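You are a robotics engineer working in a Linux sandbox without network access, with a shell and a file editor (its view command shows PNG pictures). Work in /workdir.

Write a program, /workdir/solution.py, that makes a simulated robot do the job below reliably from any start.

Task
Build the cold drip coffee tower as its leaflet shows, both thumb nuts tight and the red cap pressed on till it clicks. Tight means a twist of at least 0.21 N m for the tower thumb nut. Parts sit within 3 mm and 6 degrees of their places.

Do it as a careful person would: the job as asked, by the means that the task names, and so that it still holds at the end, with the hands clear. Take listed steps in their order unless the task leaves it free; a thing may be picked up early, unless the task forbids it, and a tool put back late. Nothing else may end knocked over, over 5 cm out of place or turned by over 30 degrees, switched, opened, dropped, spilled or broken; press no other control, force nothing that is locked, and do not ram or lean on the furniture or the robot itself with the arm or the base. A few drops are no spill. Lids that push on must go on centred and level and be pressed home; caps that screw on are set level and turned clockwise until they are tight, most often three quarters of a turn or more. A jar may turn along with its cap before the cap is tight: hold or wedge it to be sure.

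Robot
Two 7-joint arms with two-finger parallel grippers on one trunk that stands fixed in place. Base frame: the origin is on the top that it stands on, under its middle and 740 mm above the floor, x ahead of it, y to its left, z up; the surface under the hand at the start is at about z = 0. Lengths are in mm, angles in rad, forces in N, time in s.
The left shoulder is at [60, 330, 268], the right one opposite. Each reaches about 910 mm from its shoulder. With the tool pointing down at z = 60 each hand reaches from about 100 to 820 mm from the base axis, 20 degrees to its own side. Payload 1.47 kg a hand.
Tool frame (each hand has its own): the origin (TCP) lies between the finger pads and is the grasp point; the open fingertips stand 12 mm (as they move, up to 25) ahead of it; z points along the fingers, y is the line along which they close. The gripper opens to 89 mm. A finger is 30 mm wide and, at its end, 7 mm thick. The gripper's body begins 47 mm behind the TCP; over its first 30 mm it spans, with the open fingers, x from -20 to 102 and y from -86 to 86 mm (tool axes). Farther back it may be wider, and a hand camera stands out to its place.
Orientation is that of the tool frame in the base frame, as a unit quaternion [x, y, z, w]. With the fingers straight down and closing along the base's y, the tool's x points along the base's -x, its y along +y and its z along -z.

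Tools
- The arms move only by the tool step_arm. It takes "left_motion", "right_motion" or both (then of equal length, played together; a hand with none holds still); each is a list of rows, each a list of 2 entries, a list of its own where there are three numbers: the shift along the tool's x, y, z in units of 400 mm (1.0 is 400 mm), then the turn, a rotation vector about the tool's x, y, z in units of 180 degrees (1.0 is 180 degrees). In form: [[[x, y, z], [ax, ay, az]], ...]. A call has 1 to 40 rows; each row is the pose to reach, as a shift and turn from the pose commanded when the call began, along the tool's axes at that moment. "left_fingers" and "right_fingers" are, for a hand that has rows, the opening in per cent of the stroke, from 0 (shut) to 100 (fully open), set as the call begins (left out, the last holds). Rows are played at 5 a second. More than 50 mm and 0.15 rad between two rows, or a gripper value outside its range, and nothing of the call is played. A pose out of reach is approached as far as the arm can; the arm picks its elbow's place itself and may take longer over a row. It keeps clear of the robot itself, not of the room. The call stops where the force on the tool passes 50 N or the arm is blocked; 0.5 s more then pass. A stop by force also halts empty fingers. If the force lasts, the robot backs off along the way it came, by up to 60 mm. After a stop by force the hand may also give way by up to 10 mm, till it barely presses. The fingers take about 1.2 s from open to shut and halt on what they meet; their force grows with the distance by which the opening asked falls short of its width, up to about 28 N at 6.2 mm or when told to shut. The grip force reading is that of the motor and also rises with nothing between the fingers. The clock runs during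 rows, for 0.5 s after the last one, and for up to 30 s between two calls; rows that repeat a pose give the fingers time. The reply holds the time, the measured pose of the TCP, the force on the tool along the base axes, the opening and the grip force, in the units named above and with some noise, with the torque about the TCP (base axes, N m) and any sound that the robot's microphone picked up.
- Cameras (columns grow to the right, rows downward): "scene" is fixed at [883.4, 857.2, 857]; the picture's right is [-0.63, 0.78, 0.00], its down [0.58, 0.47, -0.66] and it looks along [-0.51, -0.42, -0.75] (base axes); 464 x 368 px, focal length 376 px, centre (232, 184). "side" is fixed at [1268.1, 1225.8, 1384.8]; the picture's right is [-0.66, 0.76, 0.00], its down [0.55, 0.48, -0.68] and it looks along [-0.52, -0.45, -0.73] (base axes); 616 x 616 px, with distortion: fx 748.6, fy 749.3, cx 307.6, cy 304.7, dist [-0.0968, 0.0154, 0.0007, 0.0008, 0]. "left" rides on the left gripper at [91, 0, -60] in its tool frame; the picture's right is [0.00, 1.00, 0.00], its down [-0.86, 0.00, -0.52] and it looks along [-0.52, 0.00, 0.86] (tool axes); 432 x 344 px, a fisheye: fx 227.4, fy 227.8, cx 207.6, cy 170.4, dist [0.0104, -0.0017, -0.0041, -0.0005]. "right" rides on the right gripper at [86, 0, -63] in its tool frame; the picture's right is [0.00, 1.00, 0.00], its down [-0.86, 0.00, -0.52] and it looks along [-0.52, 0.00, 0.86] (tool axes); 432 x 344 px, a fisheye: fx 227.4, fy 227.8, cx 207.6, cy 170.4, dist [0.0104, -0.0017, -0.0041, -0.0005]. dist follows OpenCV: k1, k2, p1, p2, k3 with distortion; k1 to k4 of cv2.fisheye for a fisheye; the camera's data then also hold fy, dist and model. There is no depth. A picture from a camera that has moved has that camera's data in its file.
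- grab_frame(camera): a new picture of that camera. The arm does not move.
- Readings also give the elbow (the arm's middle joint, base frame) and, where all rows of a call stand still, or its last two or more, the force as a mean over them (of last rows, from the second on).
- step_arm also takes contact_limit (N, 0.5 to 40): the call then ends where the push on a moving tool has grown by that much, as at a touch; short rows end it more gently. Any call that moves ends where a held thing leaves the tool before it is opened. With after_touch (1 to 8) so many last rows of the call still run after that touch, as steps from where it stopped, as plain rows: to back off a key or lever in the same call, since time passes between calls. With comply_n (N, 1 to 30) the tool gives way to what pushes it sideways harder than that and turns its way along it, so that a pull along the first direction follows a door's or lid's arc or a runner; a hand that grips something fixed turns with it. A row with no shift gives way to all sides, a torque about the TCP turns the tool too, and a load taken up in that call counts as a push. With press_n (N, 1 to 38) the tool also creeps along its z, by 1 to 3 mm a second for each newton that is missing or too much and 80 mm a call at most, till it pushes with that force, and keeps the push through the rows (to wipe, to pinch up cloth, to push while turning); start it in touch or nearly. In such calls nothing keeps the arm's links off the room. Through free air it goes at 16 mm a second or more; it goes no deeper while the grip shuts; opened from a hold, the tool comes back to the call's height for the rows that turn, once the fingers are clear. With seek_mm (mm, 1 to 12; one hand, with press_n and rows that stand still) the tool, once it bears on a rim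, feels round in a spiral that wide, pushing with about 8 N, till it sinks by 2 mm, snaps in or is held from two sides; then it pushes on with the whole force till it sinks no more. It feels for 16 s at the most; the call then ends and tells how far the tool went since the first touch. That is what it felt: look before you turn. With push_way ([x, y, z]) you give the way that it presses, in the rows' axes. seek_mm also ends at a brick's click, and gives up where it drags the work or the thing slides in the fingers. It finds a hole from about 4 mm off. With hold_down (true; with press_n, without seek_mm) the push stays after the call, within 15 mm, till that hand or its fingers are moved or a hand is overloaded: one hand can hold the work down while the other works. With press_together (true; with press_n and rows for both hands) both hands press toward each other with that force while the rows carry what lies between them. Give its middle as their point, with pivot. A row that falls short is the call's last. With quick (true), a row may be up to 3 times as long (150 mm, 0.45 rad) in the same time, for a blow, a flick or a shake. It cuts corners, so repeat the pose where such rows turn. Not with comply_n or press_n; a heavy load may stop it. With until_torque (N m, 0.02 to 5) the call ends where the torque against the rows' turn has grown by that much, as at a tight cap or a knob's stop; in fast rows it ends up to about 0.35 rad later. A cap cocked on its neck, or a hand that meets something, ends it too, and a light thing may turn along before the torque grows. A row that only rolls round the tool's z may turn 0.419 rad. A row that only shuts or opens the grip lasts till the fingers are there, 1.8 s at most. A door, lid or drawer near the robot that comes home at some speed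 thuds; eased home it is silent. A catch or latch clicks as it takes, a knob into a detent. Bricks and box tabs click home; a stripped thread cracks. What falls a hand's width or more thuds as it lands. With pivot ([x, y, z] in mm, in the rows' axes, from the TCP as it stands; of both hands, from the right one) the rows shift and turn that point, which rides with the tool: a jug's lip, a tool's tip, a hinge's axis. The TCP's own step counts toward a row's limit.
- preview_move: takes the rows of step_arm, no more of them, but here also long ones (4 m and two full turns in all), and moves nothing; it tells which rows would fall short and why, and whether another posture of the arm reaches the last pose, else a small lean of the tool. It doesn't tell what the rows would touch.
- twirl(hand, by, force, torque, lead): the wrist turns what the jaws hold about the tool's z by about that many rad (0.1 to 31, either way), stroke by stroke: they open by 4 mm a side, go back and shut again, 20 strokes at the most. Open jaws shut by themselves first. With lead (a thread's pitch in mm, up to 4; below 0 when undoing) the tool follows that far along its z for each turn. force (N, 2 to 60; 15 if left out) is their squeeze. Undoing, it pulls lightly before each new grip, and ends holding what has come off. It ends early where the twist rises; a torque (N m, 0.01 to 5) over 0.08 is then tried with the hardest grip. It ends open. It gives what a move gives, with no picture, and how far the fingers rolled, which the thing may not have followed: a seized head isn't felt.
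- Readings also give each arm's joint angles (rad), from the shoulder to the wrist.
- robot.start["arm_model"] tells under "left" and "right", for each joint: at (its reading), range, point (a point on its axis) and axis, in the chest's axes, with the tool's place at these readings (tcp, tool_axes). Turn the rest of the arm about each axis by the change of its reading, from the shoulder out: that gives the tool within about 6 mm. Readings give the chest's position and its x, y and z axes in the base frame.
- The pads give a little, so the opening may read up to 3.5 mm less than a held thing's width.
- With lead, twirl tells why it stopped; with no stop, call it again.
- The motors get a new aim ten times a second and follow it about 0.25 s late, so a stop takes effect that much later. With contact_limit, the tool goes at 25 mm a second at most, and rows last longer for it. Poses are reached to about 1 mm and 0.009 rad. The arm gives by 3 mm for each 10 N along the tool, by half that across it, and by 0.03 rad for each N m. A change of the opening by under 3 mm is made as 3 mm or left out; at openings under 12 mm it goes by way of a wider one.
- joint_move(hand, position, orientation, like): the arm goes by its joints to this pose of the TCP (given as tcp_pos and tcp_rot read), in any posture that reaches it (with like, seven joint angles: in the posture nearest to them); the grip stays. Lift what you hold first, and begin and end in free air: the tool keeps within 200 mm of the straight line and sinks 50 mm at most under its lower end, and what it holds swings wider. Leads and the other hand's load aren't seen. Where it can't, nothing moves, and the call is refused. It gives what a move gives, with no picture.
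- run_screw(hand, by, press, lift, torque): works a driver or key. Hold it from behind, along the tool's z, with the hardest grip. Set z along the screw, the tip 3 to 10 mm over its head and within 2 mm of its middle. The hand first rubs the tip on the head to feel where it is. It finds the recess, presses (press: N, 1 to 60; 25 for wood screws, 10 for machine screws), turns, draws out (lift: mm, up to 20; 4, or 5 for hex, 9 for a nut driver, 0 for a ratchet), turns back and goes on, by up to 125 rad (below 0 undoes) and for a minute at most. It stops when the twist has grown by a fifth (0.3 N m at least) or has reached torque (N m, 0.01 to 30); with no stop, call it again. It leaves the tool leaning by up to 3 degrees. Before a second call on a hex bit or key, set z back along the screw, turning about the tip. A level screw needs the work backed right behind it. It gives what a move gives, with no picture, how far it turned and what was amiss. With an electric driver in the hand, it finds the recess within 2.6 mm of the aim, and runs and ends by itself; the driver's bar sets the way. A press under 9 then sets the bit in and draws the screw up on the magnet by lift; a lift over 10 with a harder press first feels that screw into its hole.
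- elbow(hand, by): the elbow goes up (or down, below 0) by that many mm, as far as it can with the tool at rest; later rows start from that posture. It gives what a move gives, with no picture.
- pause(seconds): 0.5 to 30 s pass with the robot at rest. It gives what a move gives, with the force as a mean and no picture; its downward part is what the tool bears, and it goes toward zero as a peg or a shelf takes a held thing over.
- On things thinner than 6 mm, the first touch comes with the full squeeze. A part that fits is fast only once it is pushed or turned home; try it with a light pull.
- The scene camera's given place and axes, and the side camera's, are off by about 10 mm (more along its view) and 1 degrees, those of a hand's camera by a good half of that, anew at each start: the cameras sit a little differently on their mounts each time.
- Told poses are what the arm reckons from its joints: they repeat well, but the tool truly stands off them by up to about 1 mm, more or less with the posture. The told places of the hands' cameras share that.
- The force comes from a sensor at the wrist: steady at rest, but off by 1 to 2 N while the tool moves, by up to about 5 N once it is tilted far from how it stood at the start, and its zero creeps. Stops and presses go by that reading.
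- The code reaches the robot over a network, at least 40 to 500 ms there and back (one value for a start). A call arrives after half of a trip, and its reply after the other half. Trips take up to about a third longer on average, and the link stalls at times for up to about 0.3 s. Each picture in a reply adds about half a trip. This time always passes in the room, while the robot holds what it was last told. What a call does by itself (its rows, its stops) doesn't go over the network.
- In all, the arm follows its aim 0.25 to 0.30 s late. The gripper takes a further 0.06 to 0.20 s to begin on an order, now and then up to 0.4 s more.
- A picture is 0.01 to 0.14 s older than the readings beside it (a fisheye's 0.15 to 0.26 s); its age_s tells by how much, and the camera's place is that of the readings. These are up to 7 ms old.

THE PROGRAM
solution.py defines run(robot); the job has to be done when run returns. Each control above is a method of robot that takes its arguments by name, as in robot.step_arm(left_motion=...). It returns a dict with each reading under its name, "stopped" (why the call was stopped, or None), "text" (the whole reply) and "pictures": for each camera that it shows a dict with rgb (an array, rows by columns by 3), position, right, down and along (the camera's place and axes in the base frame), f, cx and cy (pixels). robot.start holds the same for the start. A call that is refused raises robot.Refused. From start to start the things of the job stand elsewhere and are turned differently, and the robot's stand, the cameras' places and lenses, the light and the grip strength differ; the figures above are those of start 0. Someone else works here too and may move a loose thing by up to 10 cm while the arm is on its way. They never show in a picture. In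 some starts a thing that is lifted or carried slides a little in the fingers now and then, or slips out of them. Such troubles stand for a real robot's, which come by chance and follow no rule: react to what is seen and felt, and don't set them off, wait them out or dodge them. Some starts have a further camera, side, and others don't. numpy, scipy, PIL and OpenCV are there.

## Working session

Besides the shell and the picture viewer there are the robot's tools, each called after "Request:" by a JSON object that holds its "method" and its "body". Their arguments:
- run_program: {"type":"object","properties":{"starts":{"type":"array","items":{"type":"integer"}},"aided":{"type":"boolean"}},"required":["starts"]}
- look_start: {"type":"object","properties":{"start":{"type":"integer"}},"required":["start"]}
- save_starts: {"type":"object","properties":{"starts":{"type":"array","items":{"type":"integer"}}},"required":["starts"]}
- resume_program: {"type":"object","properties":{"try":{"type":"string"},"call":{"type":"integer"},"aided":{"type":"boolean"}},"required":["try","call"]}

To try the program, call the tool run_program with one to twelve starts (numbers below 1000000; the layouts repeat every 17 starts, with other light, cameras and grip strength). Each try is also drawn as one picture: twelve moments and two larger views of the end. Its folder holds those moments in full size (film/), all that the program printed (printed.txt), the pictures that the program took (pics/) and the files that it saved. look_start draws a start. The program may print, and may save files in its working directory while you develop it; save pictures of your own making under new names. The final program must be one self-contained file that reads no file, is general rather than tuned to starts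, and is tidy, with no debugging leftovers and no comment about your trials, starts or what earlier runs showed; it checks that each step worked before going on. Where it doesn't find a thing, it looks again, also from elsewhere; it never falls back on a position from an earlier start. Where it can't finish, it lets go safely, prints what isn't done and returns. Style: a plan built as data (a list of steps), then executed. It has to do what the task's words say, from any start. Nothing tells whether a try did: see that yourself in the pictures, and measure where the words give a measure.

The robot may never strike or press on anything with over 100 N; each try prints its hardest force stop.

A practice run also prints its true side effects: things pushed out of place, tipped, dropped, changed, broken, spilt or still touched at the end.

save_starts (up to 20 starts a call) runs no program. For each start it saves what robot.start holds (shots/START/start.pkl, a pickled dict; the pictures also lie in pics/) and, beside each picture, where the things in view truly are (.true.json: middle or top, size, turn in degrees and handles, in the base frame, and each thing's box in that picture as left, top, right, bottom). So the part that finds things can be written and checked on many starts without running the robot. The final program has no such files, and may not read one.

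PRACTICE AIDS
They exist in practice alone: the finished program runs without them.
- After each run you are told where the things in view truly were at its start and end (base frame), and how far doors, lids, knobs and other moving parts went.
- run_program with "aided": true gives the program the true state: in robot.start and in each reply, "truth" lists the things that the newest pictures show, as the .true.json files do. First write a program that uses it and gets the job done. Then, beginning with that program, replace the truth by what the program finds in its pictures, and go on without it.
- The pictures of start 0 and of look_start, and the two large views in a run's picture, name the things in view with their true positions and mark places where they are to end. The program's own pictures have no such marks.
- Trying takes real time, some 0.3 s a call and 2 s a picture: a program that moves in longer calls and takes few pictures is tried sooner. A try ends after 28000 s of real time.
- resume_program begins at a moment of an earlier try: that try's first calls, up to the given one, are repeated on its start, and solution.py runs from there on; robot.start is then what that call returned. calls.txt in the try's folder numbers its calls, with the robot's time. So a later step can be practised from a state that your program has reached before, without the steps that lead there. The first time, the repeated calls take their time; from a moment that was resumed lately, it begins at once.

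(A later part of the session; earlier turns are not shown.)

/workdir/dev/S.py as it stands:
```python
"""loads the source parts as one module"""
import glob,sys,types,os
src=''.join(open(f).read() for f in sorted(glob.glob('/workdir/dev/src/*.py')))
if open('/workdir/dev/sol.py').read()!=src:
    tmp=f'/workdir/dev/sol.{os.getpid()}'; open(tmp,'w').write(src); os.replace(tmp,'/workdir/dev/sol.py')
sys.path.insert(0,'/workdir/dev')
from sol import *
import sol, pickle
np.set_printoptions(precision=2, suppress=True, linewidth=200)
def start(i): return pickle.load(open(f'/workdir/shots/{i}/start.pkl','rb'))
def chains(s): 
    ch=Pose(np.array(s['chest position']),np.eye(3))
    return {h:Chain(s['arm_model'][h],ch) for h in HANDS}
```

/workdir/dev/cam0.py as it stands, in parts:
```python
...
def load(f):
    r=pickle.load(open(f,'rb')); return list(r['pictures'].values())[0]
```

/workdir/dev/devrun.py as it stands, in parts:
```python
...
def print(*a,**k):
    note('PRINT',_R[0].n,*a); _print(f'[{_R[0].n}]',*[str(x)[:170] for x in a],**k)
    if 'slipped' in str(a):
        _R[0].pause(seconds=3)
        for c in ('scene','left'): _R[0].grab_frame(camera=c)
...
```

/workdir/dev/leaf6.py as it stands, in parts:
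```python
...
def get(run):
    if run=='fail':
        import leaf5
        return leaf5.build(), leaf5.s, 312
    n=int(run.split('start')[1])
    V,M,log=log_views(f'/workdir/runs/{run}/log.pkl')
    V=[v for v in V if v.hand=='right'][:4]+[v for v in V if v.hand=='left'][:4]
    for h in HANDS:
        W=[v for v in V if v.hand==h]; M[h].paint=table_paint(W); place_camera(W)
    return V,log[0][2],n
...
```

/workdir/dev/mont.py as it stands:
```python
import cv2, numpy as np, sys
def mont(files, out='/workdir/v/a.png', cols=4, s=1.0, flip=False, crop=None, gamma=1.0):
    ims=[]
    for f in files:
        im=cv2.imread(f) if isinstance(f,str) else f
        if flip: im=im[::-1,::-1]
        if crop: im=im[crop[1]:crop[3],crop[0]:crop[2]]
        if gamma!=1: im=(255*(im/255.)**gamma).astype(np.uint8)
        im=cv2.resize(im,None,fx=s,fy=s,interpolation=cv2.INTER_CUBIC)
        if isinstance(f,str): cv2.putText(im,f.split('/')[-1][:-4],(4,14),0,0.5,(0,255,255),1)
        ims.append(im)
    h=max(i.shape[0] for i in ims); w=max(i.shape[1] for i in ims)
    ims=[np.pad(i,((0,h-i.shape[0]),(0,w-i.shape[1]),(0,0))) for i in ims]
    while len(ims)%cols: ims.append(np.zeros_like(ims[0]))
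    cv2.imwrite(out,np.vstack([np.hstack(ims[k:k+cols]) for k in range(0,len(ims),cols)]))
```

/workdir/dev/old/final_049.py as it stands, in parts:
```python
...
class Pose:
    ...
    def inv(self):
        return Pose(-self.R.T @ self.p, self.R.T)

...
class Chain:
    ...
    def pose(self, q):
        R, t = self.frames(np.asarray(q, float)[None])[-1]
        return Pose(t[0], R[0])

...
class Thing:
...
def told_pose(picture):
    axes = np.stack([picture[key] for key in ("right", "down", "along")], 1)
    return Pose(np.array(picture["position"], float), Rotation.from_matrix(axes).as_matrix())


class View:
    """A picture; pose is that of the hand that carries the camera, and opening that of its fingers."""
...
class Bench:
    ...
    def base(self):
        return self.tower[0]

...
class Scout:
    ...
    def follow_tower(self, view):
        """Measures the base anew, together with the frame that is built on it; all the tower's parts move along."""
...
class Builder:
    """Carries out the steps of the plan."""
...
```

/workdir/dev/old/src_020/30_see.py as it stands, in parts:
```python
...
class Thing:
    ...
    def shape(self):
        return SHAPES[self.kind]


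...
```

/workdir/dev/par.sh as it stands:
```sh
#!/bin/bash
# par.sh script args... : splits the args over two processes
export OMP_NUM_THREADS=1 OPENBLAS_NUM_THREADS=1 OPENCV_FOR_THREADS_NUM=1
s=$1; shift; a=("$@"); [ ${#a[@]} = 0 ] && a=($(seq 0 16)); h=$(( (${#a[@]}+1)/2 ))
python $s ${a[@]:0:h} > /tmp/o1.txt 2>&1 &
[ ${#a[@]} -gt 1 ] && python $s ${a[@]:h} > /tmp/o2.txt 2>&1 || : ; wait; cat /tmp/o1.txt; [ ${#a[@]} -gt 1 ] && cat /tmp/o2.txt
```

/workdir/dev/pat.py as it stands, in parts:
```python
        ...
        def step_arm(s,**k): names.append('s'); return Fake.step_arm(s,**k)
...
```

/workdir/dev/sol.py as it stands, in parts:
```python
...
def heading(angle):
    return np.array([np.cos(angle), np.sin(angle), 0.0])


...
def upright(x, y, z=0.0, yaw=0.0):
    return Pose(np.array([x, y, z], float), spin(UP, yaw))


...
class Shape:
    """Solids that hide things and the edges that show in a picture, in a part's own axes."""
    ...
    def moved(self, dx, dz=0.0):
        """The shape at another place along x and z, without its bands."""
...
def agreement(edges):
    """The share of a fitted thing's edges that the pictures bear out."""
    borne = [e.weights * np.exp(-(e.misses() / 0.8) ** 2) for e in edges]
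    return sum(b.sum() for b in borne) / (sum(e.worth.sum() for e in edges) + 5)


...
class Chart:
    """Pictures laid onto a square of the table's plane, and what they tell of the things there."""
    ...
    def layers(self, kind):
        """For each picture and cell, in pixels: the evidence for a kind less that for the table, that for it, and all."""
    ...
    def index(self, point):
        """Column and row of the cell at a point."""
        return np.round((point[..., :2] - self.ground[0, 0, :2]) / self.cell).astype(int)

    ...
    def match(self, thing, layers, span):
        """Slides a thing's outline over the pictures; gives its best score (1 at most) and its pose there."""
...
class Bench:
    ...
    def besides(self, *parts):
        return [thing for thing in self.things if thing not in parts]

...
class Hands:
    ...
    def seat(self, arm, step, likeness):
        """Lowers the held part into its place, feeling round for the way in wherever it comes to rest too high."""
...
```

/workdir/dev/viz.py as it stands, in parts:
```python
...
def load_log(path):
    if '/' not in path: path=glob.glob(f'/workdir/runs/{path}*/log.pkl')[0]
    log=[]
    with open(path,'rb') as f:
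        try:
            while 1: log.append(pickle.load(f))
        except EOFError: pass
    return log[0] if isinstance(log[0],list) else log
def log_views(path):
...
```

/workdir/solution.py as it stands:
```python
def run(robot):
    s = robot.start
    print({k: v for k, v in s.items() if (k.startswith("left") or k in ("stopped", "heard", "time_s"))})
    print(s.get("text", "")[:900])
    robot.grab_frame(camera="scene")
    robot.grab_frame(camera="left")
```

```bash
cd /workdir; cat > dev/probe_screw.py <<'EOF'
import numpy as np
STEP=0.4; BACKSTEP=0.4; N=16; BACK=1.2; STROKE=2.0; LEAD=1.25/2/np.pi
def run(robot):
    np.set_printoptions(precision=1,suppress=True,linewidth=200)
    r=robot.start; print(r['left_tcp_pos'],r['left_joint angles'],r['left_opening'])
    def rows(a,step,lead=0): return [[[0,0,lead*p/400],[0,0,p/np.pi]] for p in np.linspace(0,a,int(abs(a)/step)+2)[1:]]
    def truth():
        T=robot.grab_frame(camera='scene')['truth']
        b=[t for t in T if t['name'].endswith('base')][0]; n=max((t for t in T if t['name'].endswith('nut')),key=lambda t:t['centre'][2])
        return f"base {np.array(b['centre'])} {b['yaw']} tilt {b['tilt']} nut {np.array(n['centre'])}"
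    z=[[[0,0,0],[0,0,0]]]
    print(truth())
    r=robot.step_arm(left_motion=z*2+rows(-BACK,BACKSTEP),left_fingers=45)
    for k in range(N):
        g=robot.step_arm(left_motion=[[[0,0,-LEAD*STROKE/400*(k>0)],[0,0,0]]]*3,left_fingers=0)
        t=robot.step_arm(left_motion=rows(STROKE,STEP,LEAD),until_torque=0.12)
        if t['stopped']: print(t['stopped'],truth()); break
        r=robot.step_arm(left_motion=z*2+rows(-STROKE,BACKSTEP),left_fingers=45)
        print(k,np.array(g['left_tcp_pos']),np.array(g['left_contact_force']),np.array(t['left_tcp_pos']),np.array(t['left_contact_force']),truth() if k%2 else '')
EOF
cp dev/probe_screw.py solution.py
```

```text
(no output)
```

Request:
{"method": "resume_program", "body": {"try": "049_start332", "call": 283, "aided": true}}

```text
start 332: the program ran to its end; ended at 568 s after 58 calls; force stops 0; side effects: ct nut is still touched; picture: runs/054_start332/film.png
truly, at the start (base frame, mm): drip tower base middle [274.0, 402.0, 106.0], turned -171.0 degrees; amber carafe middle [510.0, 292.0, 33.0], turned -43.0 degrees; tower shelf middle [222.0, 43.0, 6.0], turned -77.0 degrees; white filter cup middle [505.0, -33.0, 27.0], turned 33.0 degrees; stemmed sieve middle [337.0, 133.0, 32.0], turned 110.0 degrees; black drip spreader middle [392.0, -32.0, 8.0], turned -70.0 degrees; brass post sleeve middle [191.0, 211.0, 33.0], turned -148.0 degrees; brass post sleeve middle [520.0, 522.0, 33.0], turned 127.0 degrees; tower shelf middle [244.0, 705.0, 6.0], turned -134.0 degrees; clear water jar middle [405.0, 701.0, 34.0], turned -61.0 degrees; drip valve middle [468.0, 549.0, 44.0], turned 1.0 degrees; wooden jar lid middle [496.0, 430.0, 8.0], turned 145.0 degrees; tower thumb nut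 middle [297.0, 263.0, 8.0], turned 85.0 degrees; tower thumb nut middle [315.0, 543.0, 8.0], turned 152.0 degrees; red valve cap middle [488.0, 687.0, 8.0], turned -100.0 degrees; cold drip tower leaflet middle [13.0, 637.0, 133.0], turned 82.0 degrees
truly, at the end (base frame, mm): drip tower base middle [265.0, 399.0, 108.0], turned -175.0 degrees; amber carafe middle [265.0, 401.0, 55.0], turned 67.0 degrees; tower shelf middle [266.0, 397.0, 192.0], turned -175.0 degrees; white filter cup middle [266.0, 399.0, 121.0], turned 98.0 degrees; stemmed sieve middle [265.0, 398.0, 130.0], turned -171.0 degrees; black drip spreader middle [265.0, 398.0, 149.0], turned 11.0 degrees; brass post sleeve middle [196.0, 391.0, 153.0], turned -92.0 degrees; brass post sleeve middle [335.0, 404.0, 153.0], turned 117.0 degrees; tower shelf middle [265.0, 399.0, 114.0], turned 5.0 degrees; clear water jar middle [405.0, 701.0, 34.0], turned -61.0 degrees; drip valve middle [468.0, 549.0, 44.0], turned 1.0 degrees; wooden jar lid middle [496.0, 430.0, 8.0], turned 145.0 degrees; tower thumb nut middle [196.0, 390.0, 207.0], turned -103.0 degrees; tower thumb nut middle [315.0, 543.0, 8.0], turned 152.0 degrees; red valve cap middle [488.0, 687.0, 8.0], turned -100.0 degrees; cold drip tower leaflet middle [13.0, 637.0, 133.0], turned 82.0 degrees
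[205.9, 390.5, 225.6] [1.59, 0.826, -2.539, 2.604, -2.691, -1.295, 1.789] 38.9
base [273. 402. 106.] -171.0 tilt 0 nut [204. 391. 211.]
0 [204.6 391.1 225.2] [-4.3  1.6  1.3] [204.5 390.2 225. ] [-2.  -3.3  1.1] 
1 [204.8 391.2 225.4] [-3.8  1.9  1.4] [204.8 390.2 225.1] [-3.1 -5.   1.4] base [273. 401. 106.] -171.0 tilt 0 nut [204. 390. 210.]
2 [204.6 390.7 225.2] [-3.5  1.2  1.4] [204.7 389.3 224.6] [-4.6 -4.3  1.3] 
3 [204.9 391.  225.7] [-2.8  0.9  0.5] [204.8 389.1 225.2] [-2.3 -4.   1.1] base [273. 401. 106.] -171.0 tilt 0 nut [204. 390. 209.]
4 [204.7 391.2 225.1] [-3.1  1.2  0.6] [205.1 389.8 224.9] [-2.  -4.7  1.4] 
5 [204.8 391.2 225. ] [-1.9  1.7  0.6] [204.1 390.9 224.6] [-5.1 -2.9  0.1] base [273. 402. 106.] -171.0 tilt 0 nut [203. 391. 209.]
6 [203.7 391.1 225.9] [-6.   1.4  1.9] [204.  390.3 225.3] [-6.  -2.1  1.1] 
7 [204.2 391.2 225.6] [-4.8  2.3  1.3] [204.1 389.9 225.1] [-4.1 -3.5  1.3] base [272. 402. 106.] -171.0 tilt 0 nut [203. 391. 208.]
8 [204.2 391.1 225.5] [-4.4  0.4  1.4] [203.4 389.9 225.3] [-5.1 -3.5  1.5] 
9 [203.8 390.8 225.7] [-6.7  1.5  2.2] [203.1 389.6 225.3] [-7.6 -4.   2.2] base [270. 402. 106.] -172.0 tilt 0 nut [201. 392. 207.]
10 [203.5 390.8 225.5] [-8.8  0.2  2.4] [202.5 389.  225.2] [-7.8 -3.3  2.4] 
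11 [203.7 390.3 225.4] [-5.3 -0.2  2.2] [202.7 390.  225.5] [-7.  -0.8  0.9] base [267. 402. 106.] -173.0 tilt 0 nut [198. 393. 207.]
12 [204.2 390.9 225.1] [-6.5  0.8  0.5] [203.3 390.5 224.9] [-6.3 -0.4  0.5] 
13 [204.2 389.9 225.4] [-6.3 -3.   1.3] [203.3 389.8 225.1] [-8.4 -2.8  2.9] base [270. 402. 106.] -173.0 tilt 0 nut [200. 393. 206.]
14 [203.6 390.9 226.2] [-7.   0.8  2.1] [202.5 390.3 226.2] [-10.8  -1.5   5.7] 
15 [204.2 390.7 224.8] [-4.2  1.   0.6] [202.9 390.4 225.2] [-8.  -0.8  1.5] base [265. 399. 108.] -175.0 tilt 2 nut [196. 390. 207.]
```

```bash
cd /workdir; sed -i 's/^STEP=0.4;/STEP=0.15;/' solution.py
```

```text
(no output)
```

Request:
{"method": "resume_program", "body": {"try": "049_start332", "call": 283, "aided": true}}

```text
start 332: the program ran to its end; ended at 588 s after 58 calls; force stops 0; side effects: none; picture: runs/055_start332/film.png
truly, at the start (base frame, mm): drip tower base middle [274.0, 402.0, 106.0], turned -171.0 degrees; amber carafe middle [510.0, 292.0, 33.0], turned -43.0 degrees; tower shelf middle [222.0, 43.0, 6.0], turned -77.0 degrees; white filter cup middle [505.0, -33.0, 27.0], turned 33.0 degrees; stemmed sieve middle [337.0, 133.0, 32.0], turned 110.0 degrees; black drip spreader middle [392.0, -32.0, 8.0], turned -70.0 degrees; brass post sleeve middle [191.0, 211.0, 33.0], turned -148.0 degrees; brass post sleeve middle [520.0, 522.0, 33.0], turned 127.0 degrees; tower shelf middle [244.0, 705.0, 6.0], turned -134.0 degrees; clear water jar middle [405.0, 701.0, 34.0], turned -61.0 degrees; drip valve middle [468.0, 549.0, 44.0], turned 1.0 degrees; wooden jar lid middle [496.0, 430.0, 8.0], turned 145.0 degrees; tower thumb nut middle [297.0, 263.0, 8.0], turned 85.0 degrees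; tower thumb nut middle [315.0, 543.0, 8.0], turned 152.0 degrees; red valve cap middle [488.0, 687.0, 8.0], turned -100.0 degrees; cold drip tower leaflet middle [13.0, 637.0, 133.0], turned 82.0 degrees
truly, at the end (base frame, mm): drip tower base middle [273.0, 402.0, 106.0], turned -171.0 degrees; amber carafe middle [274.0, 402.0, 53.0], turned 71.0 degrees; tower shelf middle [274.0, 402.0, 190.0], turned -171.0 degrees; white filter cup middle [273.0, 402.0, 119.0], turned 102.0 degrees; stemmed sieve middle [273.0, 402.0, 128.0], turned -167.0 degrees; black drip spreader middle [273.0, 402.0, 148.0], turned 15.0 degrees; brass post sleeve middle [204.0, 391.0, 151.0], turned -89.0 degrees; brass post sleeve middle [342.0, 412.0, 151.0], turned 121.0 degrees; tower shelf middle [273.0, 402.0, 112.0], turned 9.0 degrees; clear water jar middle [405.0, 701.0, 34.0], turned -61.0 degrees; drip valve middle [468.0, 549.0, 44.0], turned 1.0 degrees; wooden jar lid middle [496.0, 430.0, 8.0], turned 145.0 degrees; tower thumb nut middle [204.0, 391.0, 205.0], turned 75.0 degrees; tower thumb nut middle [315.0, 543.0, 8.0], turned 152.0 degrees; red valve cap middle [488.0, 687.0, 8.0], turned -100.0 degrees; cold drip tower leaflet middle [13.0, 637.0, 133.0], turned 82.0 degrees
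[205.9, 390.5, 225.6] [1.59, 0.826, -2.539, 2.604, -2.691, -1.295, 1.789] 38.9
base [273. 402. 106.] -171.0 tilt 0 nut [204. 391. 211.]
0 [204.6 391.1 225.2] [-4.2  1.5  1.4] [204.6 390.2 225. ] [-1.8 -2.   0.5] 
1 [204.6 391.  225.1] [-3.1  1.8  1.5] [204.7 390.1 224.8] [-1.9 -2.3  0.4] base [273. 401. 106.] -171.0 tilt 0 nut [204. 391. 210.]
2 [204.6 391.1 225.3] [-3.7  1.3  1.6] [204.8 389.5 225. ] [-2.1 -3.1  1.5] 
3 [204.7 390.9 225.4] [-2.5  1.7  1.2] [204.8 389.4 224.9] [-1.9 -2.5  0.7] base [273. 401. 106.] -171.0 tilt 0 nut [204. 390. 209.]
4 [204.5 391.1 225.6] [-3.1  1.6  1.7] [205.  389.7 225.1] [-2.3 -2.6  0.7] 
5 [204.6 390.7 225.9] [-3.9  1.   1.4] [204.7 389.6 225.7] [-2.2 -2.7  0.7] base [273. 401. 106.] -171.0 tilt 0 nut [204. 390. 209.]
6 [204.9 391.2 225.5] [-2.6  1.6  1.1] [205.  389.8 225.1] [-2.2 -5.4  2.7] 
7 [205.  391.2 225.5] [-2.6  1.4  1.1] [205.  389.8 225. ] [-0.9 -4.5  1.2] base [273. 401. 106.] -171.0 tilt 0 nut [204. 390. 208.]
8 [204.9 390.9 225.4] [-2.6  1.5  0.7] [204.7 390.1 225. ] [-2.8 -4.9  1.1] 
9 [205.  391.1 225.6] [-1.8  0.9  1. ] [204.9 390.2 225. ] [-1.6 -5.1  1.9] base [273. 401. 106.] -171.0 tilt 0 nut [204. 390. 207.]
10 [204.7 391.1 225.7] [-2.4  1.4  1.3] [205.2 390.2 225.3] [ 0.3 -4.1  0.2] 
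11 [204.6 391.3 225.2] [-2.1  1.   1.1] [204.9 390.  224.9] [ 0.2 -4.   0.2] base [273. 401. 106.] -171.0 tilt 0 nut [204. 390. 206.]
12 [204.7 390.9 226. ] [-2.7  1.6  1. ] [205.  389.7 224.9] [-1.4 -3.1  0.8] 
13 [205.3 391.3 225.5] [-2.1  1.2  0.8] [205.1 389.7 224.8] [-0.9 -4.7  1.1] base [273. 401. 106.] -171.0 tilt 0 nut [204. 390. 205.]
14 [205.  391.3 225. ] [-1.9  1.6  0.4] [204.8 390.2 224.5] [-1.  -3.6  0.4] 
15 [204.1 391.1 225.1] [-4.7  1.7 -0.3] [204.3 390.1 224.5] [-2.9  1.1  0.4] base [273. 402. 106.] -171.0 tilt 0 nut [204. 391. 205.]
```

```bash
cd /workdir; cp dev/old/final_049.py solution.py; cd dev; diff <(cat src/*.py) old/final_049.py && echo same; cat > reacq.py <<'EOF'
from viz import *
import json
class R0:
    def __init__(s,st): s.start=st
def looks(run):
    out=[]
    with open(f'/workdir/runs/{run}/looks.pkl','rb') as f:
        try:
            while 1: out.append(pickle.load(f))
        except EOFError: pass
    return out
def bench_of(log,L):
    b=Builder(R0(log[0][2])); B=b.bench; T=lambda e:Thing(e[0],Pose(*e[1]))
    B.tower=[T(e) for e in L['tower']]; B.loose=[T(e) for e in L['loose']]; B.furniture=[T(e) for e in L['furniture']]; B.top=L['top']; B.room=L['room']; B.missing=list(L['missing'])
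    for a,d in zip(B.arms,L['arms']): a.mount.pose=Pose(*d['mount']); a.mount.paint=d['paint']; a.rest=d['rest']
    return b
def file_view(path,arm,opening):
    d=json.load(open(path+'.json')); d['rgb']=cv2.imread(path+'.png')[...,::-1]
    return View(d,arm.mount,told_pose(d)@arm.mount.told.inv(),opening)
if __name__=='__main__':
    log=load_log('050_start332'); L=[l for l in looks('050_start332') if l['n']==300][0]
    ag=sol.agreement
    def agree(e): s=ag(e); print(f'  {s:.2f}',end=''); return s
    for n in (324,396,401,437):
        b=bench_of(log,L); v=file_view(f'/workdir/runs/049_start332/pics/{n}_left',b.bench.arms[0],39)
        sol.agreement=agree; print(n,end='')
        try: b.scout.follow_tower(v)
        except Trouble as t: print(' ',t,end='')
        print(' ->',b.bench.base.pose.p,np.degrees(b.bench.base.pose.yaw))
EOF
python reacq.py; cat ../runs/049_start332/pics/396_left.json | head -30 | tr -d '\n '
```

```text
same
{"position":[291.9,382.6,314.7],"right":[-0.1069,-0.9943,-0.001],"down":[-0.8494,0.0908,0.52],"along":[-0.5169,0.0564,-0.8542],"f":227.4,"cx":207.6,"cy":170.4,"fy":227.8,"dist":[0.0104,-0.0017,-0.0041,-0.0005],"model":"fisheye","age_s":0.191}Traceback (most recent call last):
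  File "/workdir/dev/reacq.py", line 21, in <module>
    log=load_log('050_start332'); L=[l for l in looks('050_start332') if l['n']==300][0]
                                    ~~~~~~~~~~~~~~~~~~~~~~~~~~~~~~~~~~~~~~~~~~~~~~~~~^^^
IndexError: list index out of range
```

```bash
cd /workdir/dev; sed -i "s/if l\['n'\]==300\]\[0\]/if l['n']>=299][0]/" reacq.py; python reacq.py
```

```text
324  0.55 -> [274.34 402.54   0.23] 8.82234387032592
396  0.13  0.24 -> [274.   401.89   0.05] 8.520488633307075
401  0.10  0.23 -> [274.   401.89   0.05] 8.520488633307075
437  0.10  0.24 -> [274.   401.89   0.05] 8.520488633307075
```

```bash
cd /workdir/dev; cat > reacq2.py <<'EOF'
from reacq import *
import time
log=load_log('050_start332'); L=[l for l in looks('050_start332') if l['n']>=299][0]
for n in (396,437):
    b=bench_of(log,L); bench=b.bench; view=file_view(f'/workdir/runs/049_start332/pics/{n}_left',b.bench.arms[0],39)
    seats = [bench.base.pose.inv() @ part.pose for part in bench.tower]
    shapes = [(part.shape if part.kind in FRAME else Shape(part.shape.tubes)).moved(*seat.p[::2]) for part, seat in zip(bench.tower, seats)]
    before, others = bench.base.pose, bench.besides(*bench.tower)
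    def fitted(pose,spans=(6, 4, 2.5, 1.5, 1.5),s=3):
        whole = Thing("base", upright(*pose.p[:2], 0, pose.yaw), sum(shapes, Shape()))
        edges = fit([(view, whole)], {whole: np.array([s, s, 0.5, 0, 0, 0.01*s])}, others, spans)
        return agreement(edges), whole.pose
    f=lambda r:f'{r[0]:.2f} {r[1].p[:2]} {np.degrees(r[1].yaw):.0f}'
    print('true',f(fitted(upright(259,392,0,np.radians(14)))))
    chart = Chart([view], before.p, 280, 3); layers = chart.layers("base")
    for yaw in np.arange(-5,6)/10:
        m=chart.match(Thing("base", before @ upright(0, 0, 0, yaw)), layers, 120); t=time.process_time(); a=fitted(m[1]); t=time.process_time()-t
        print(yaw,f(m),'|',f(a),'|',f(fitted(a[1])),'|',f(fitted(m[1],(14,10,6,4,2.5,1.5,1.5),10)),f'{t:.2f}s')
EOF
python reacq2.py
```

```text
true 0.48 [260.07 392.  ] 14
-0.5 0.26 [370.   398.89] -20 | 0.07 [370.73 399.14] -20 | 0.07 [370.83 399.37] -20 | 0.10 [371.3  407.29] -11 0.06s
-0.4 0.27 [361.   392.89] -14 | 0.07 [361.52 393.  ] -15 | 0.07 [361.31 392.68] -16 | 0.11 [367.53 399.22] -7 0.06s
-0.3 0.30 [361.   401.89] -9 | 0.08 [363.28 400.92] -9 | 0.08 [363.35 400.75] -9 | 0.12 [367.17 404.36] -3 0.06s
-0.2 0.31 [361.   404.89] -3 | 0.07 [360.46 404.71] -3 | 0.07 [360.32 404.47] -2 | 0.13 [366.17 413.41] 7 0.06s
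-0.1 0.38 [361.   407.89] 3 | 0.07 [360.04 408.53] 3 | 0.07 [360.4  409.36] 3 | 0.24 [357.35 415.35] 13 0.07s
0.0 0.46 [361.   410.89] 9 | 0.20 [359.56 414.81] 12 | 0.24 [359.67 415.65] 13 | 0.25 [357.31 415.45] 13 0.07s
0.1 0.50 [361.   416.89] 14 | 0.24 [359.65 416.01] 13 | 0.24 [359.65 415.82] 13 | 0.25 [357.22 415.55] 13 0.07s
0.2 0.43 [361.   422.89] 20 | 0.14 [362.1  419.17] 16 | 0.22 [361.74 417.08] 14 | 0.22 [358.64 415.91] 13 0.06s
0.3 0.36 [358.   419.89] 26 | 0.07 [356.68 419.84] 25 | 0.07 [355.94 421.84] 25 | 0.25 [357.2  415.72] 13 0.06s
0.4 0.35 [271.   377.89] 31 | 0.08 [270.11 378.85] 31 | 0.08 [269.78 378.89] 31 | 0.12 [267.71 381.84] 26 0.10s
0.5 0.30 [280.   377.89] 37 | 0.06 [279.88 376.96] 37 | 0.07 [279.82 376.96] 36 | 0.07 [281.02 377.75] 40 0.10s
true 0.49 [260.03 391.79] 14
-0.5 0.26 [373.   395.89] -20 | 0.07 [372.69 395.76] -19 | 0.08 [373.5 395.8] -18 | 0.09 [371.85 398.91] -14 0.06s
-0.4 0.28 [358.   392.89] -14 | 0.06 [358.4  393.83] -14 | 0.06 [358.27 394.  ] -14 | 0.10 [367.58 399.61] -6 0.06s
-0.3 0.30 [361.   401.89] -9 | 0.07 [363.19 401.2 ] -8 | 0.08 [363.4  401.04] -8 | 0.10 [367.18 404.56] -3 0.07s
-0.2 0.31 [364.   407.89] -3 | 0.08 [364.11 407.04] -3 | 0.08 [365.41 407.16] -3 | 0.13 [367.55 410.57] 2 0.07s
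-0.1 0.38 [361.   407.89] 3 | 0.07 [360.67 408.97] 3 | 0.08 [361.52 409.2 ] 3 | 0.24 [357.33 415.34] 13 0.07s
0.0 0.45 [361.   410.89] 9 | 0.21 [359.72 414.79] 12 | 0.24 [359.62 415.54] 13 | 0.24 [357.3  415.43] 13 0.07s
0.1 0.49 [361.   416.89] 14 | 0.24 [359.57 415.93] 13 | 0.24 [359.57 415.7 ] 13 | 0.24 [357.3  415.52] 13 0.07s
0.2 0.43 [358.   419.89] 20 | 0.18 [357.19 417.04] 15 | 0.24 [357.25 415.81] 14 | 0.24 [357.28 415.63] 13 0.07s
0.3 0.36 [358.   419.89] 26 | 0.07 [357.27 420.32] 25 | 0.07 [356.03 421.78] 25 | 0.24 [357.29 415.72] 13 0.06s
0.4 0.35 [271.   377.89] 31 | 0.08 [270.22 378.2 ] 32 | 0.08 [269.54 378.45] 31 | 0.12 [268.02 381.95] 26 0.09s
0.5 0.30 [280.   377.89] 37 | 0.07 [280.13 377.42] 38 | 0.06 [281.03 377.16] 39 | 0.07 [280.92 377.56] 40 0.09s
```

```bash
cd /workdir/dev; ls ../runs/*/looks.pkl; cat > reacq3.py <<'EOF'
from reacq import *
import time
R=np.random.default_rng(0)
def cases(run):
    log=load_log(run); V,_,_=log_views(f'/workdir/runs/{run}/log.pkl'); byk={v.k:v for v in V}
    for L in looks(run):
        if L['tag'] in('inspect','sight'):
            ks=[k for k in byk if k>L['n']]
            if not ks: continue
            v=byk[min(ks)]; yield log,L,v
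for run in sys.argv[1:]:
  for i,(log,L,view) in enumerate(cases(run)):
    if i%2: continue
    b=bench_of(log,L); bench=b.bench; a=HANDS.index(view.hand); view.mount=bench.arms[a].mount
    d=L['arms'][a]
    if d['load'] is not None: bench.loose[d['load']].pose=view.pose@Pose(*d['hold'])
    seats = [bench.base.pose.inv() @ part.pose for part in bench.tower]
    shapes = [(part.shape if part.kind in FRAME else Shape(part.shape.tubes)).moved(*seat.p[::2]) for part, seat in zip(bench.tower, seats)]
    true, others = bench.base.pose, bench.besides(*bench.tower)
    def fitted(pose,spans=(6, 4, 2.5, 1.5, 1.5),s=3):
        whole = Thing("base", upright(*pose.p[:2], 0, pose.yaw), sum(shapes, Shape()))
        edges = fit([(view, whole)], {whole: np.array([s, s, 0.5, 0, 0, 0.01*s])}, others, spans)
        return agreement(edges), whole.pose
    s0,true=fitted(true); out=[]
    for dist in (8,20,35,80):
        before=upright(*(true.p+dist*heading(R.uniform(0,7)))[:2],0,true.yaw+R.uniform(-1,1)*min(dist/150,0.3)); t=time.process_time()
        first=fitted(before); ok=lambda r:np.linalg.norm(r[1].p-true.p)<2
        chart = Chart([view], before.p, 280, 3); layers = chart.layers("base")
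        M=[chart.match(Thing("base", before @ upright(0, 0, 0, yaw)), layers, 120) for yaw in np.arange(-5, 6) / 10]
        old=fitted(max(M,key=lambda m:m[0])[1])
        starts=[max(M,key=lambda m:m[0])[1]]+[before@upright(x,y) for x in range(-40,41,16) for y in range(-40,41,16)]
        A=[fitted(p,(14,10,6,4,2.5,1.5),10) for p in starts]; new=fitted(max(A,key=lambda m:m[0])[1]); wrong=max([r[0] for r in A if np.linalg.norm(r[1].p-true.p)>5],default=0)
        out.append(f"{dist}: {'+' if ok(first) else '-'}{first[0]:.2f} {'+' if ok(old) else '-'}{old[0]:.2f} {'+' if ok(new) else '-'}{new[0]:.2f} w{wrong:.2f}")
    print(len(bench.tower),L['tag'][:3],f'{s0:.2f}',' | '.join(out),f'{time.process_time()-t:.1f}s',flush=True)
EOF
./par.sh reacq3.py 050_start332 025_start153
```

```text
../runs/023_start136/looks.pkl
../runs/023_start138/looks.pkl
../runs/023_start142/looks.pkl
../runs/023_start143/looks.pkl
../runs/023_start144/looks.pkl
../runs/023_start146/looks.pkl
../runs/023_start149/looks.pkl
../runs/023_start150/looks.pkl
../runs/023_start152/looks.pkl
../runs/025_start153/looks.pkl
../runs/026_start105/looks.pkl
../runs/026_start112/looks.pkl
../runs/027_start109/looks.pkl
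../runs/028_start171/looks.pkl
../runs/028_start173/looks.pkl
../runs/028_start174/looks.pkl
../runs/028_start175/looks.pkl
../runs/028_start176/looks.pkl
../runs/028_start179/looks.pkl
../runs/028_start181/looks.pkl
../runs/028_start182/looks.pkl
../runs/028_start185/looks.pkl
../runs/028_start186/looks.pkl
../runs/029_start187/looks.pkl
../runs/029_start188/looks.pkl
../runs/029_start189/looks.pkl
../runs/029_start191/looks.pkl
../runs/029_start192/looks.pkl
../runs/029_start193/looks.pkl
../runs/029_start194/looks.pkl
../runs/029_start195/looks.pkl
../runs/029_start197/looks.pkl
../runs/029_start200/looks.pkl
../runs/029_start201/looks.pkl
../runs/030_start206/looks.pkl
../runs/030_start207/looks.pkl
../runs/030_start211/looks.pkl
../runs/030_start213/looks.pkl
../runs/030_start215/looks.pkl
../runs/030_start216/looks.pkl
../runs/030_start217/looks.pkl
../runs/030_start219/looks.pkl
../runs/030_start220/looks.pkl
../runs/030_start228/looks.pkl
../runs/031_start206/looks.pkl
../runs/031_start207/looks.pkl
../runs/031_start231/looks.pkl
../runs/031_start233/looks.pkl
../runs/031_start235/looks.pkl
../runs/031_start238/looks.pkl
../runs/031_start240/looks.pkl
../runs/031_start242/looks.pkl
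../runs/031_start245/looks.pkl
../runs/031_start247/looks.pkl
../runs/032_start206/looks.pkl
../runs/032_start207/looks.pkl
../runs/032_start231/looks.pkl
../runs/032_start233/looks.pkl
../runs/032_start245/looks.pkl
../runs/032_start247/looks.pkl
../runs/033_start207/looks.pkl
../runs/033_start231/looks.pkl
../runs/033_start233/looks.pkl
../runs/037_start312/looks.pkl
../runs/050_start332/looks.pkl
1 sig 0.59 8: -0.21 +0.59 +0.59 w0.33 | 20: -0.14 -0.28 +0.59 w0.23 | 35: -0.07 +0.59 +0.59 w0.25 | 80: -0.09 +0.59 +0.59 w0.39 3.1s
1 ins 0.58 8: -0.25 +0.58 +0.58 w0.30 | 20: -0.07 -0.29 +0.58 w0.28 | 35: -0.09 -0.28 +0.58 w0.24 | 80: -0.09 +0.58 +0.58 w0.21 3.2s
2 sig 0.63 8: +0.63 -0.18 +0.64 w0.28 | 20: -0.12 -0.10 +0.63 w0.30 | 35: -0.10 -0.18 +0.64 w0.24 | 80: -0.10 -0.14 -0.16 w0.16 2.5s
3 sig 0.53 8: -0.20 +0.53 +0.53 w0.20 | 20: -0.09 +0.53 +0.53 w0.25 | 35: -0.15 +0.52 +0.53 w0.19 | 80: -0.08 +0.52 +0.53 w0.20 3.6s
3 ins 0.54 8: -0.13 +0.54 +0.54 w0.20 | 20: -0.09 +0.54 +0.54 w0.20 | 35: -0.10 +0.54 +0.54 w0.25 | 80: -0.07 -0.22 +0.54 w0.13 4.3s
4 sig 0.52 8: -0.20 +0.52 +0.52 w0.23 | 20: -0.12 +0.52 +0.52 w0.19 | 35: -0.08 +0.52 +0.52 w0.23 | 80: -0.04 +0.52 +0.52 w0.20 3.7s
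5 sig 0.54 8: -0.21 +0.54 +0.54 w0.23 | 20: -0.13 +0.55 +0.54 w0.21 | 35: -0.07 +0.54 +0.54 w0.21 | 80: -0.11 +0.54 +0.54 w0.15 3.9s
5 ins 0.55 8: -0.24 +0.55 +0.55 w0.24 | 20: -0.09 +0.55 +0.55 w0.18 | 35: -0.08 +0.55 +0.55 w0.19 | 80: -0.08 +0.55 +0.55 w0.14 4.0s
6 sig 0.52 8: +0.52 +0.52 +0.52 w0.27 | 20: -0.09 +0.52 +0.52 w0.23 | 35: -0.08 +0.52 +0.52 w0.18 | 80: -0.13 +0.52 +0.52 w0.22 3.2s
7 sig 0.51 8: +0.51 +0.51 +0.52 w0.30 | 20: -0.25 +0.52 +0.52 w0.24 | 35: -0.08 +0.51 +0.52 w0.31 | 80: -0.09 +0.51 +0.51 w0.20 3.2s
7 ins 0.52 8: +0.52 +0.52 +0.52 w0.29 | 20: -0.17 +0.52 +0.52 w0.29 | 35: -0.11 +0.52 +0.52 w0.29 | 80: -0.09 -0.21 +0.52 w0.12 3.9s
8 sig 0.56 8: +0.56 -0.06 +0.56 w0.27 | 20: -0.16 -0.10 +0.56 w0.28 | 35: -0.09 -0.10 +0.56 w0.25 | 80: -0.10 +0.56 +0.56 w0.15 3.8s
9 sig 0.53 8: +0.52 -0.11 +0.52 w0.19 | 20: -0.08 -0.15 +0.53 w0.14 | 35: -0.09 +0.40 +0.52 w0.14 | 80: -0.04 -0.17 -0.19 w0.19 3.1s
9 ins 0.54 8: -0.13 +0.54 +0.54 w0.15 | 20: -0.08 +0.54 +0.54 w0.17 | 35: -0.11 +0.54 +0.54 w0.19 | 80: -0.04 +0.54 +0.54 w0.08 4.8s
10 ins 0.48 8: -0.13 +0.47 +0.48 w0.13 | 20: -0.06 +0.47 +0.48 w0.14 | 35: -0.07 -0.11 +0.48 w0.13 | 80: -0.07 -0.07 -0.16 w0.13 3.4s
10 sig 0.54 8: +0.54 +0.54 +0.54 w0.27 | 20: -0.13 +0.54 +0.54 w0.27 | 35: -0.13 +0.54 +0.54 w0.28 | 80: -0.06 +0.54 +0.54 w0.14 5.7s
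11 ins 0.56 8: +0.56 +0.56 +0.56 w0.30 | 20: -0.12 +0.56 +0.56 w0.22 | 35: -0.11 +0.56 +0.56 w0.27 | 80: -0.07 +0.56 +0.56 w0.14 5.3s
11 sig 0.57 8: +0.57 +0.57 +0.58 w0.25 | 20: -0.14 +0.57 +0.58 w0.25 | 35: -0.11 +0.57 +0.58 w0.25 | 80: -0.07 +0.57 +0.58 w0.15 4.9s
11 ins 0.58 8: -0.17 +0.58 +0.58 w0.25 | 20: -0.10 +0.58 +0.58 w0.26 | 35: -0.10 +0.58 +0.58 w0.26 | 80: -0.10 +0.58 +0.58 w0.24 4.5s
12 sig 0.58 8: -0.30 +0.58 +0.58 w0.30 | 20: -0.14 +0.58 +0.58 w0.24 | 35: -0.11 +0.58 +0.58 w0.25 | 80: -0.07 +0.58 +0.58 w0.26 4.5s
13 sig 0.52 8: -0.25 +0.52 +0.52 w0.24 | 20: -0.14 +0.52 +0.52 w0.19 | 35: -0.11 +0.52 +0.52 w0.24 | 80: -0.06 +0.52 +0.52 w0.17 5.0s
13 ins 0.56 8: +0.56 +0.56 +0.56 w0.21 | 20: -0.11 +0.56 +0.56 w0.25 | 35: -0.10 +0.56 +0.56 w0.23 | 80: -0.06 +0.56 +0.56 w0.15 4.9s
14 sig 0.53 8: -0.24 +0.54 +0.53 w0.20 | 20: -0.23 +0.53 +0.53 w0.17 | 35: -0.10 +0.53 +0.53 w0.15 | 80: -0.05 +0.53 +0.53 w0.17 4.1s
15 ins 0.55 8: -0.20 +0.55 +0.55 w0.19 | 20: -0.11 +0.55 +0.55 w0.22 | 35: -0.12 +0.55 +0.55 w0.20 | 80: -0.08 +0.55 +0.55 w0.18 4.3s
1 sig 0.68 8: +0.68 +0.68 +0.67 w0.25 | 20: -0.12 +0.67 +0.68 w0.24 | 35: -0.12 +0.67 +0.68 w0.31 | 80: -0.11 +0.67 +0.67 w0.23 2.6s
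1 ins 0.63 8: +0.63 +0.63 +0.63 w0.31 | 20: -0.08 +0.63 +0.63 w0.23 | 35: -0.10 +0.63 +0.63 w0.13 | 80: -0.17 +0.63 +0.63 w0.18 3.0s
2 sig 0.53 8: +0.53 +0.53 +0.53 w0.20 | 20: -0.20 +0.52 +0.53 w0.29 | 35: -0.10 +0.53 +0.53 w0.26 | 80: -0.09 +0.53 +0.53 w0.18 3.5s
3 sig 0.60 8: +0.60 +0.60 +0.60 w0.32 | 20: -0.18 +0.60 +0.60 w0.31 | 35: -0.14 +0.60 +0.60 w0.33 | 80: -0.20 +0.60 +0.60 w0.32 3.2s
3 ins 0.59 8: -0.20 +0.59 +0.59 w0.26 | 20: -0.17 +0.59 +0.59 w0.34 | 35: -0.12 +0.59 +0.59 w0.26 | 80: -0.06 +0.59 +0.59 w0.16 4.0s
4 sig 0.55 8: +0.55 +0.55 +0.55 w0.22 | 20: -0.14 +0.55 +0.55 w0.22 | 35: -0.10 +0.55 +0.55 w0.22 | 80: -0.10 +0.55 +0.55 w0.17 3.8s
5 sig 0.52 8: -0.21 -0.09 +0.52 w0.17 | 20: -0.11 -0.09 +0.52 w0.13 | 35: -0.07 -0.07 +0.52 w0.12 | 80: -0.07 -0.09 -0.21 w0.22 3.5s
5 ins 0.52 8: -0.14 -0.09 +0.52 w0.17 | 20: -0.09 -0.10 +0.52 w0.18 | 35: -0.08 -0.10 +0.52 w0.14 | 80: -0.06 -0.06 -0.12 w0.12 4.6s
6 ins 0.59 8: +0.59 +0.59 +0.59 w0.18 | 20: -0.13 +0.59 +0.59 w0.19 | 35: -0.13 +0.59 +0.59 w0.20 | 80: -0.06 +0.59 +0.59 w0.14 4.8s
```

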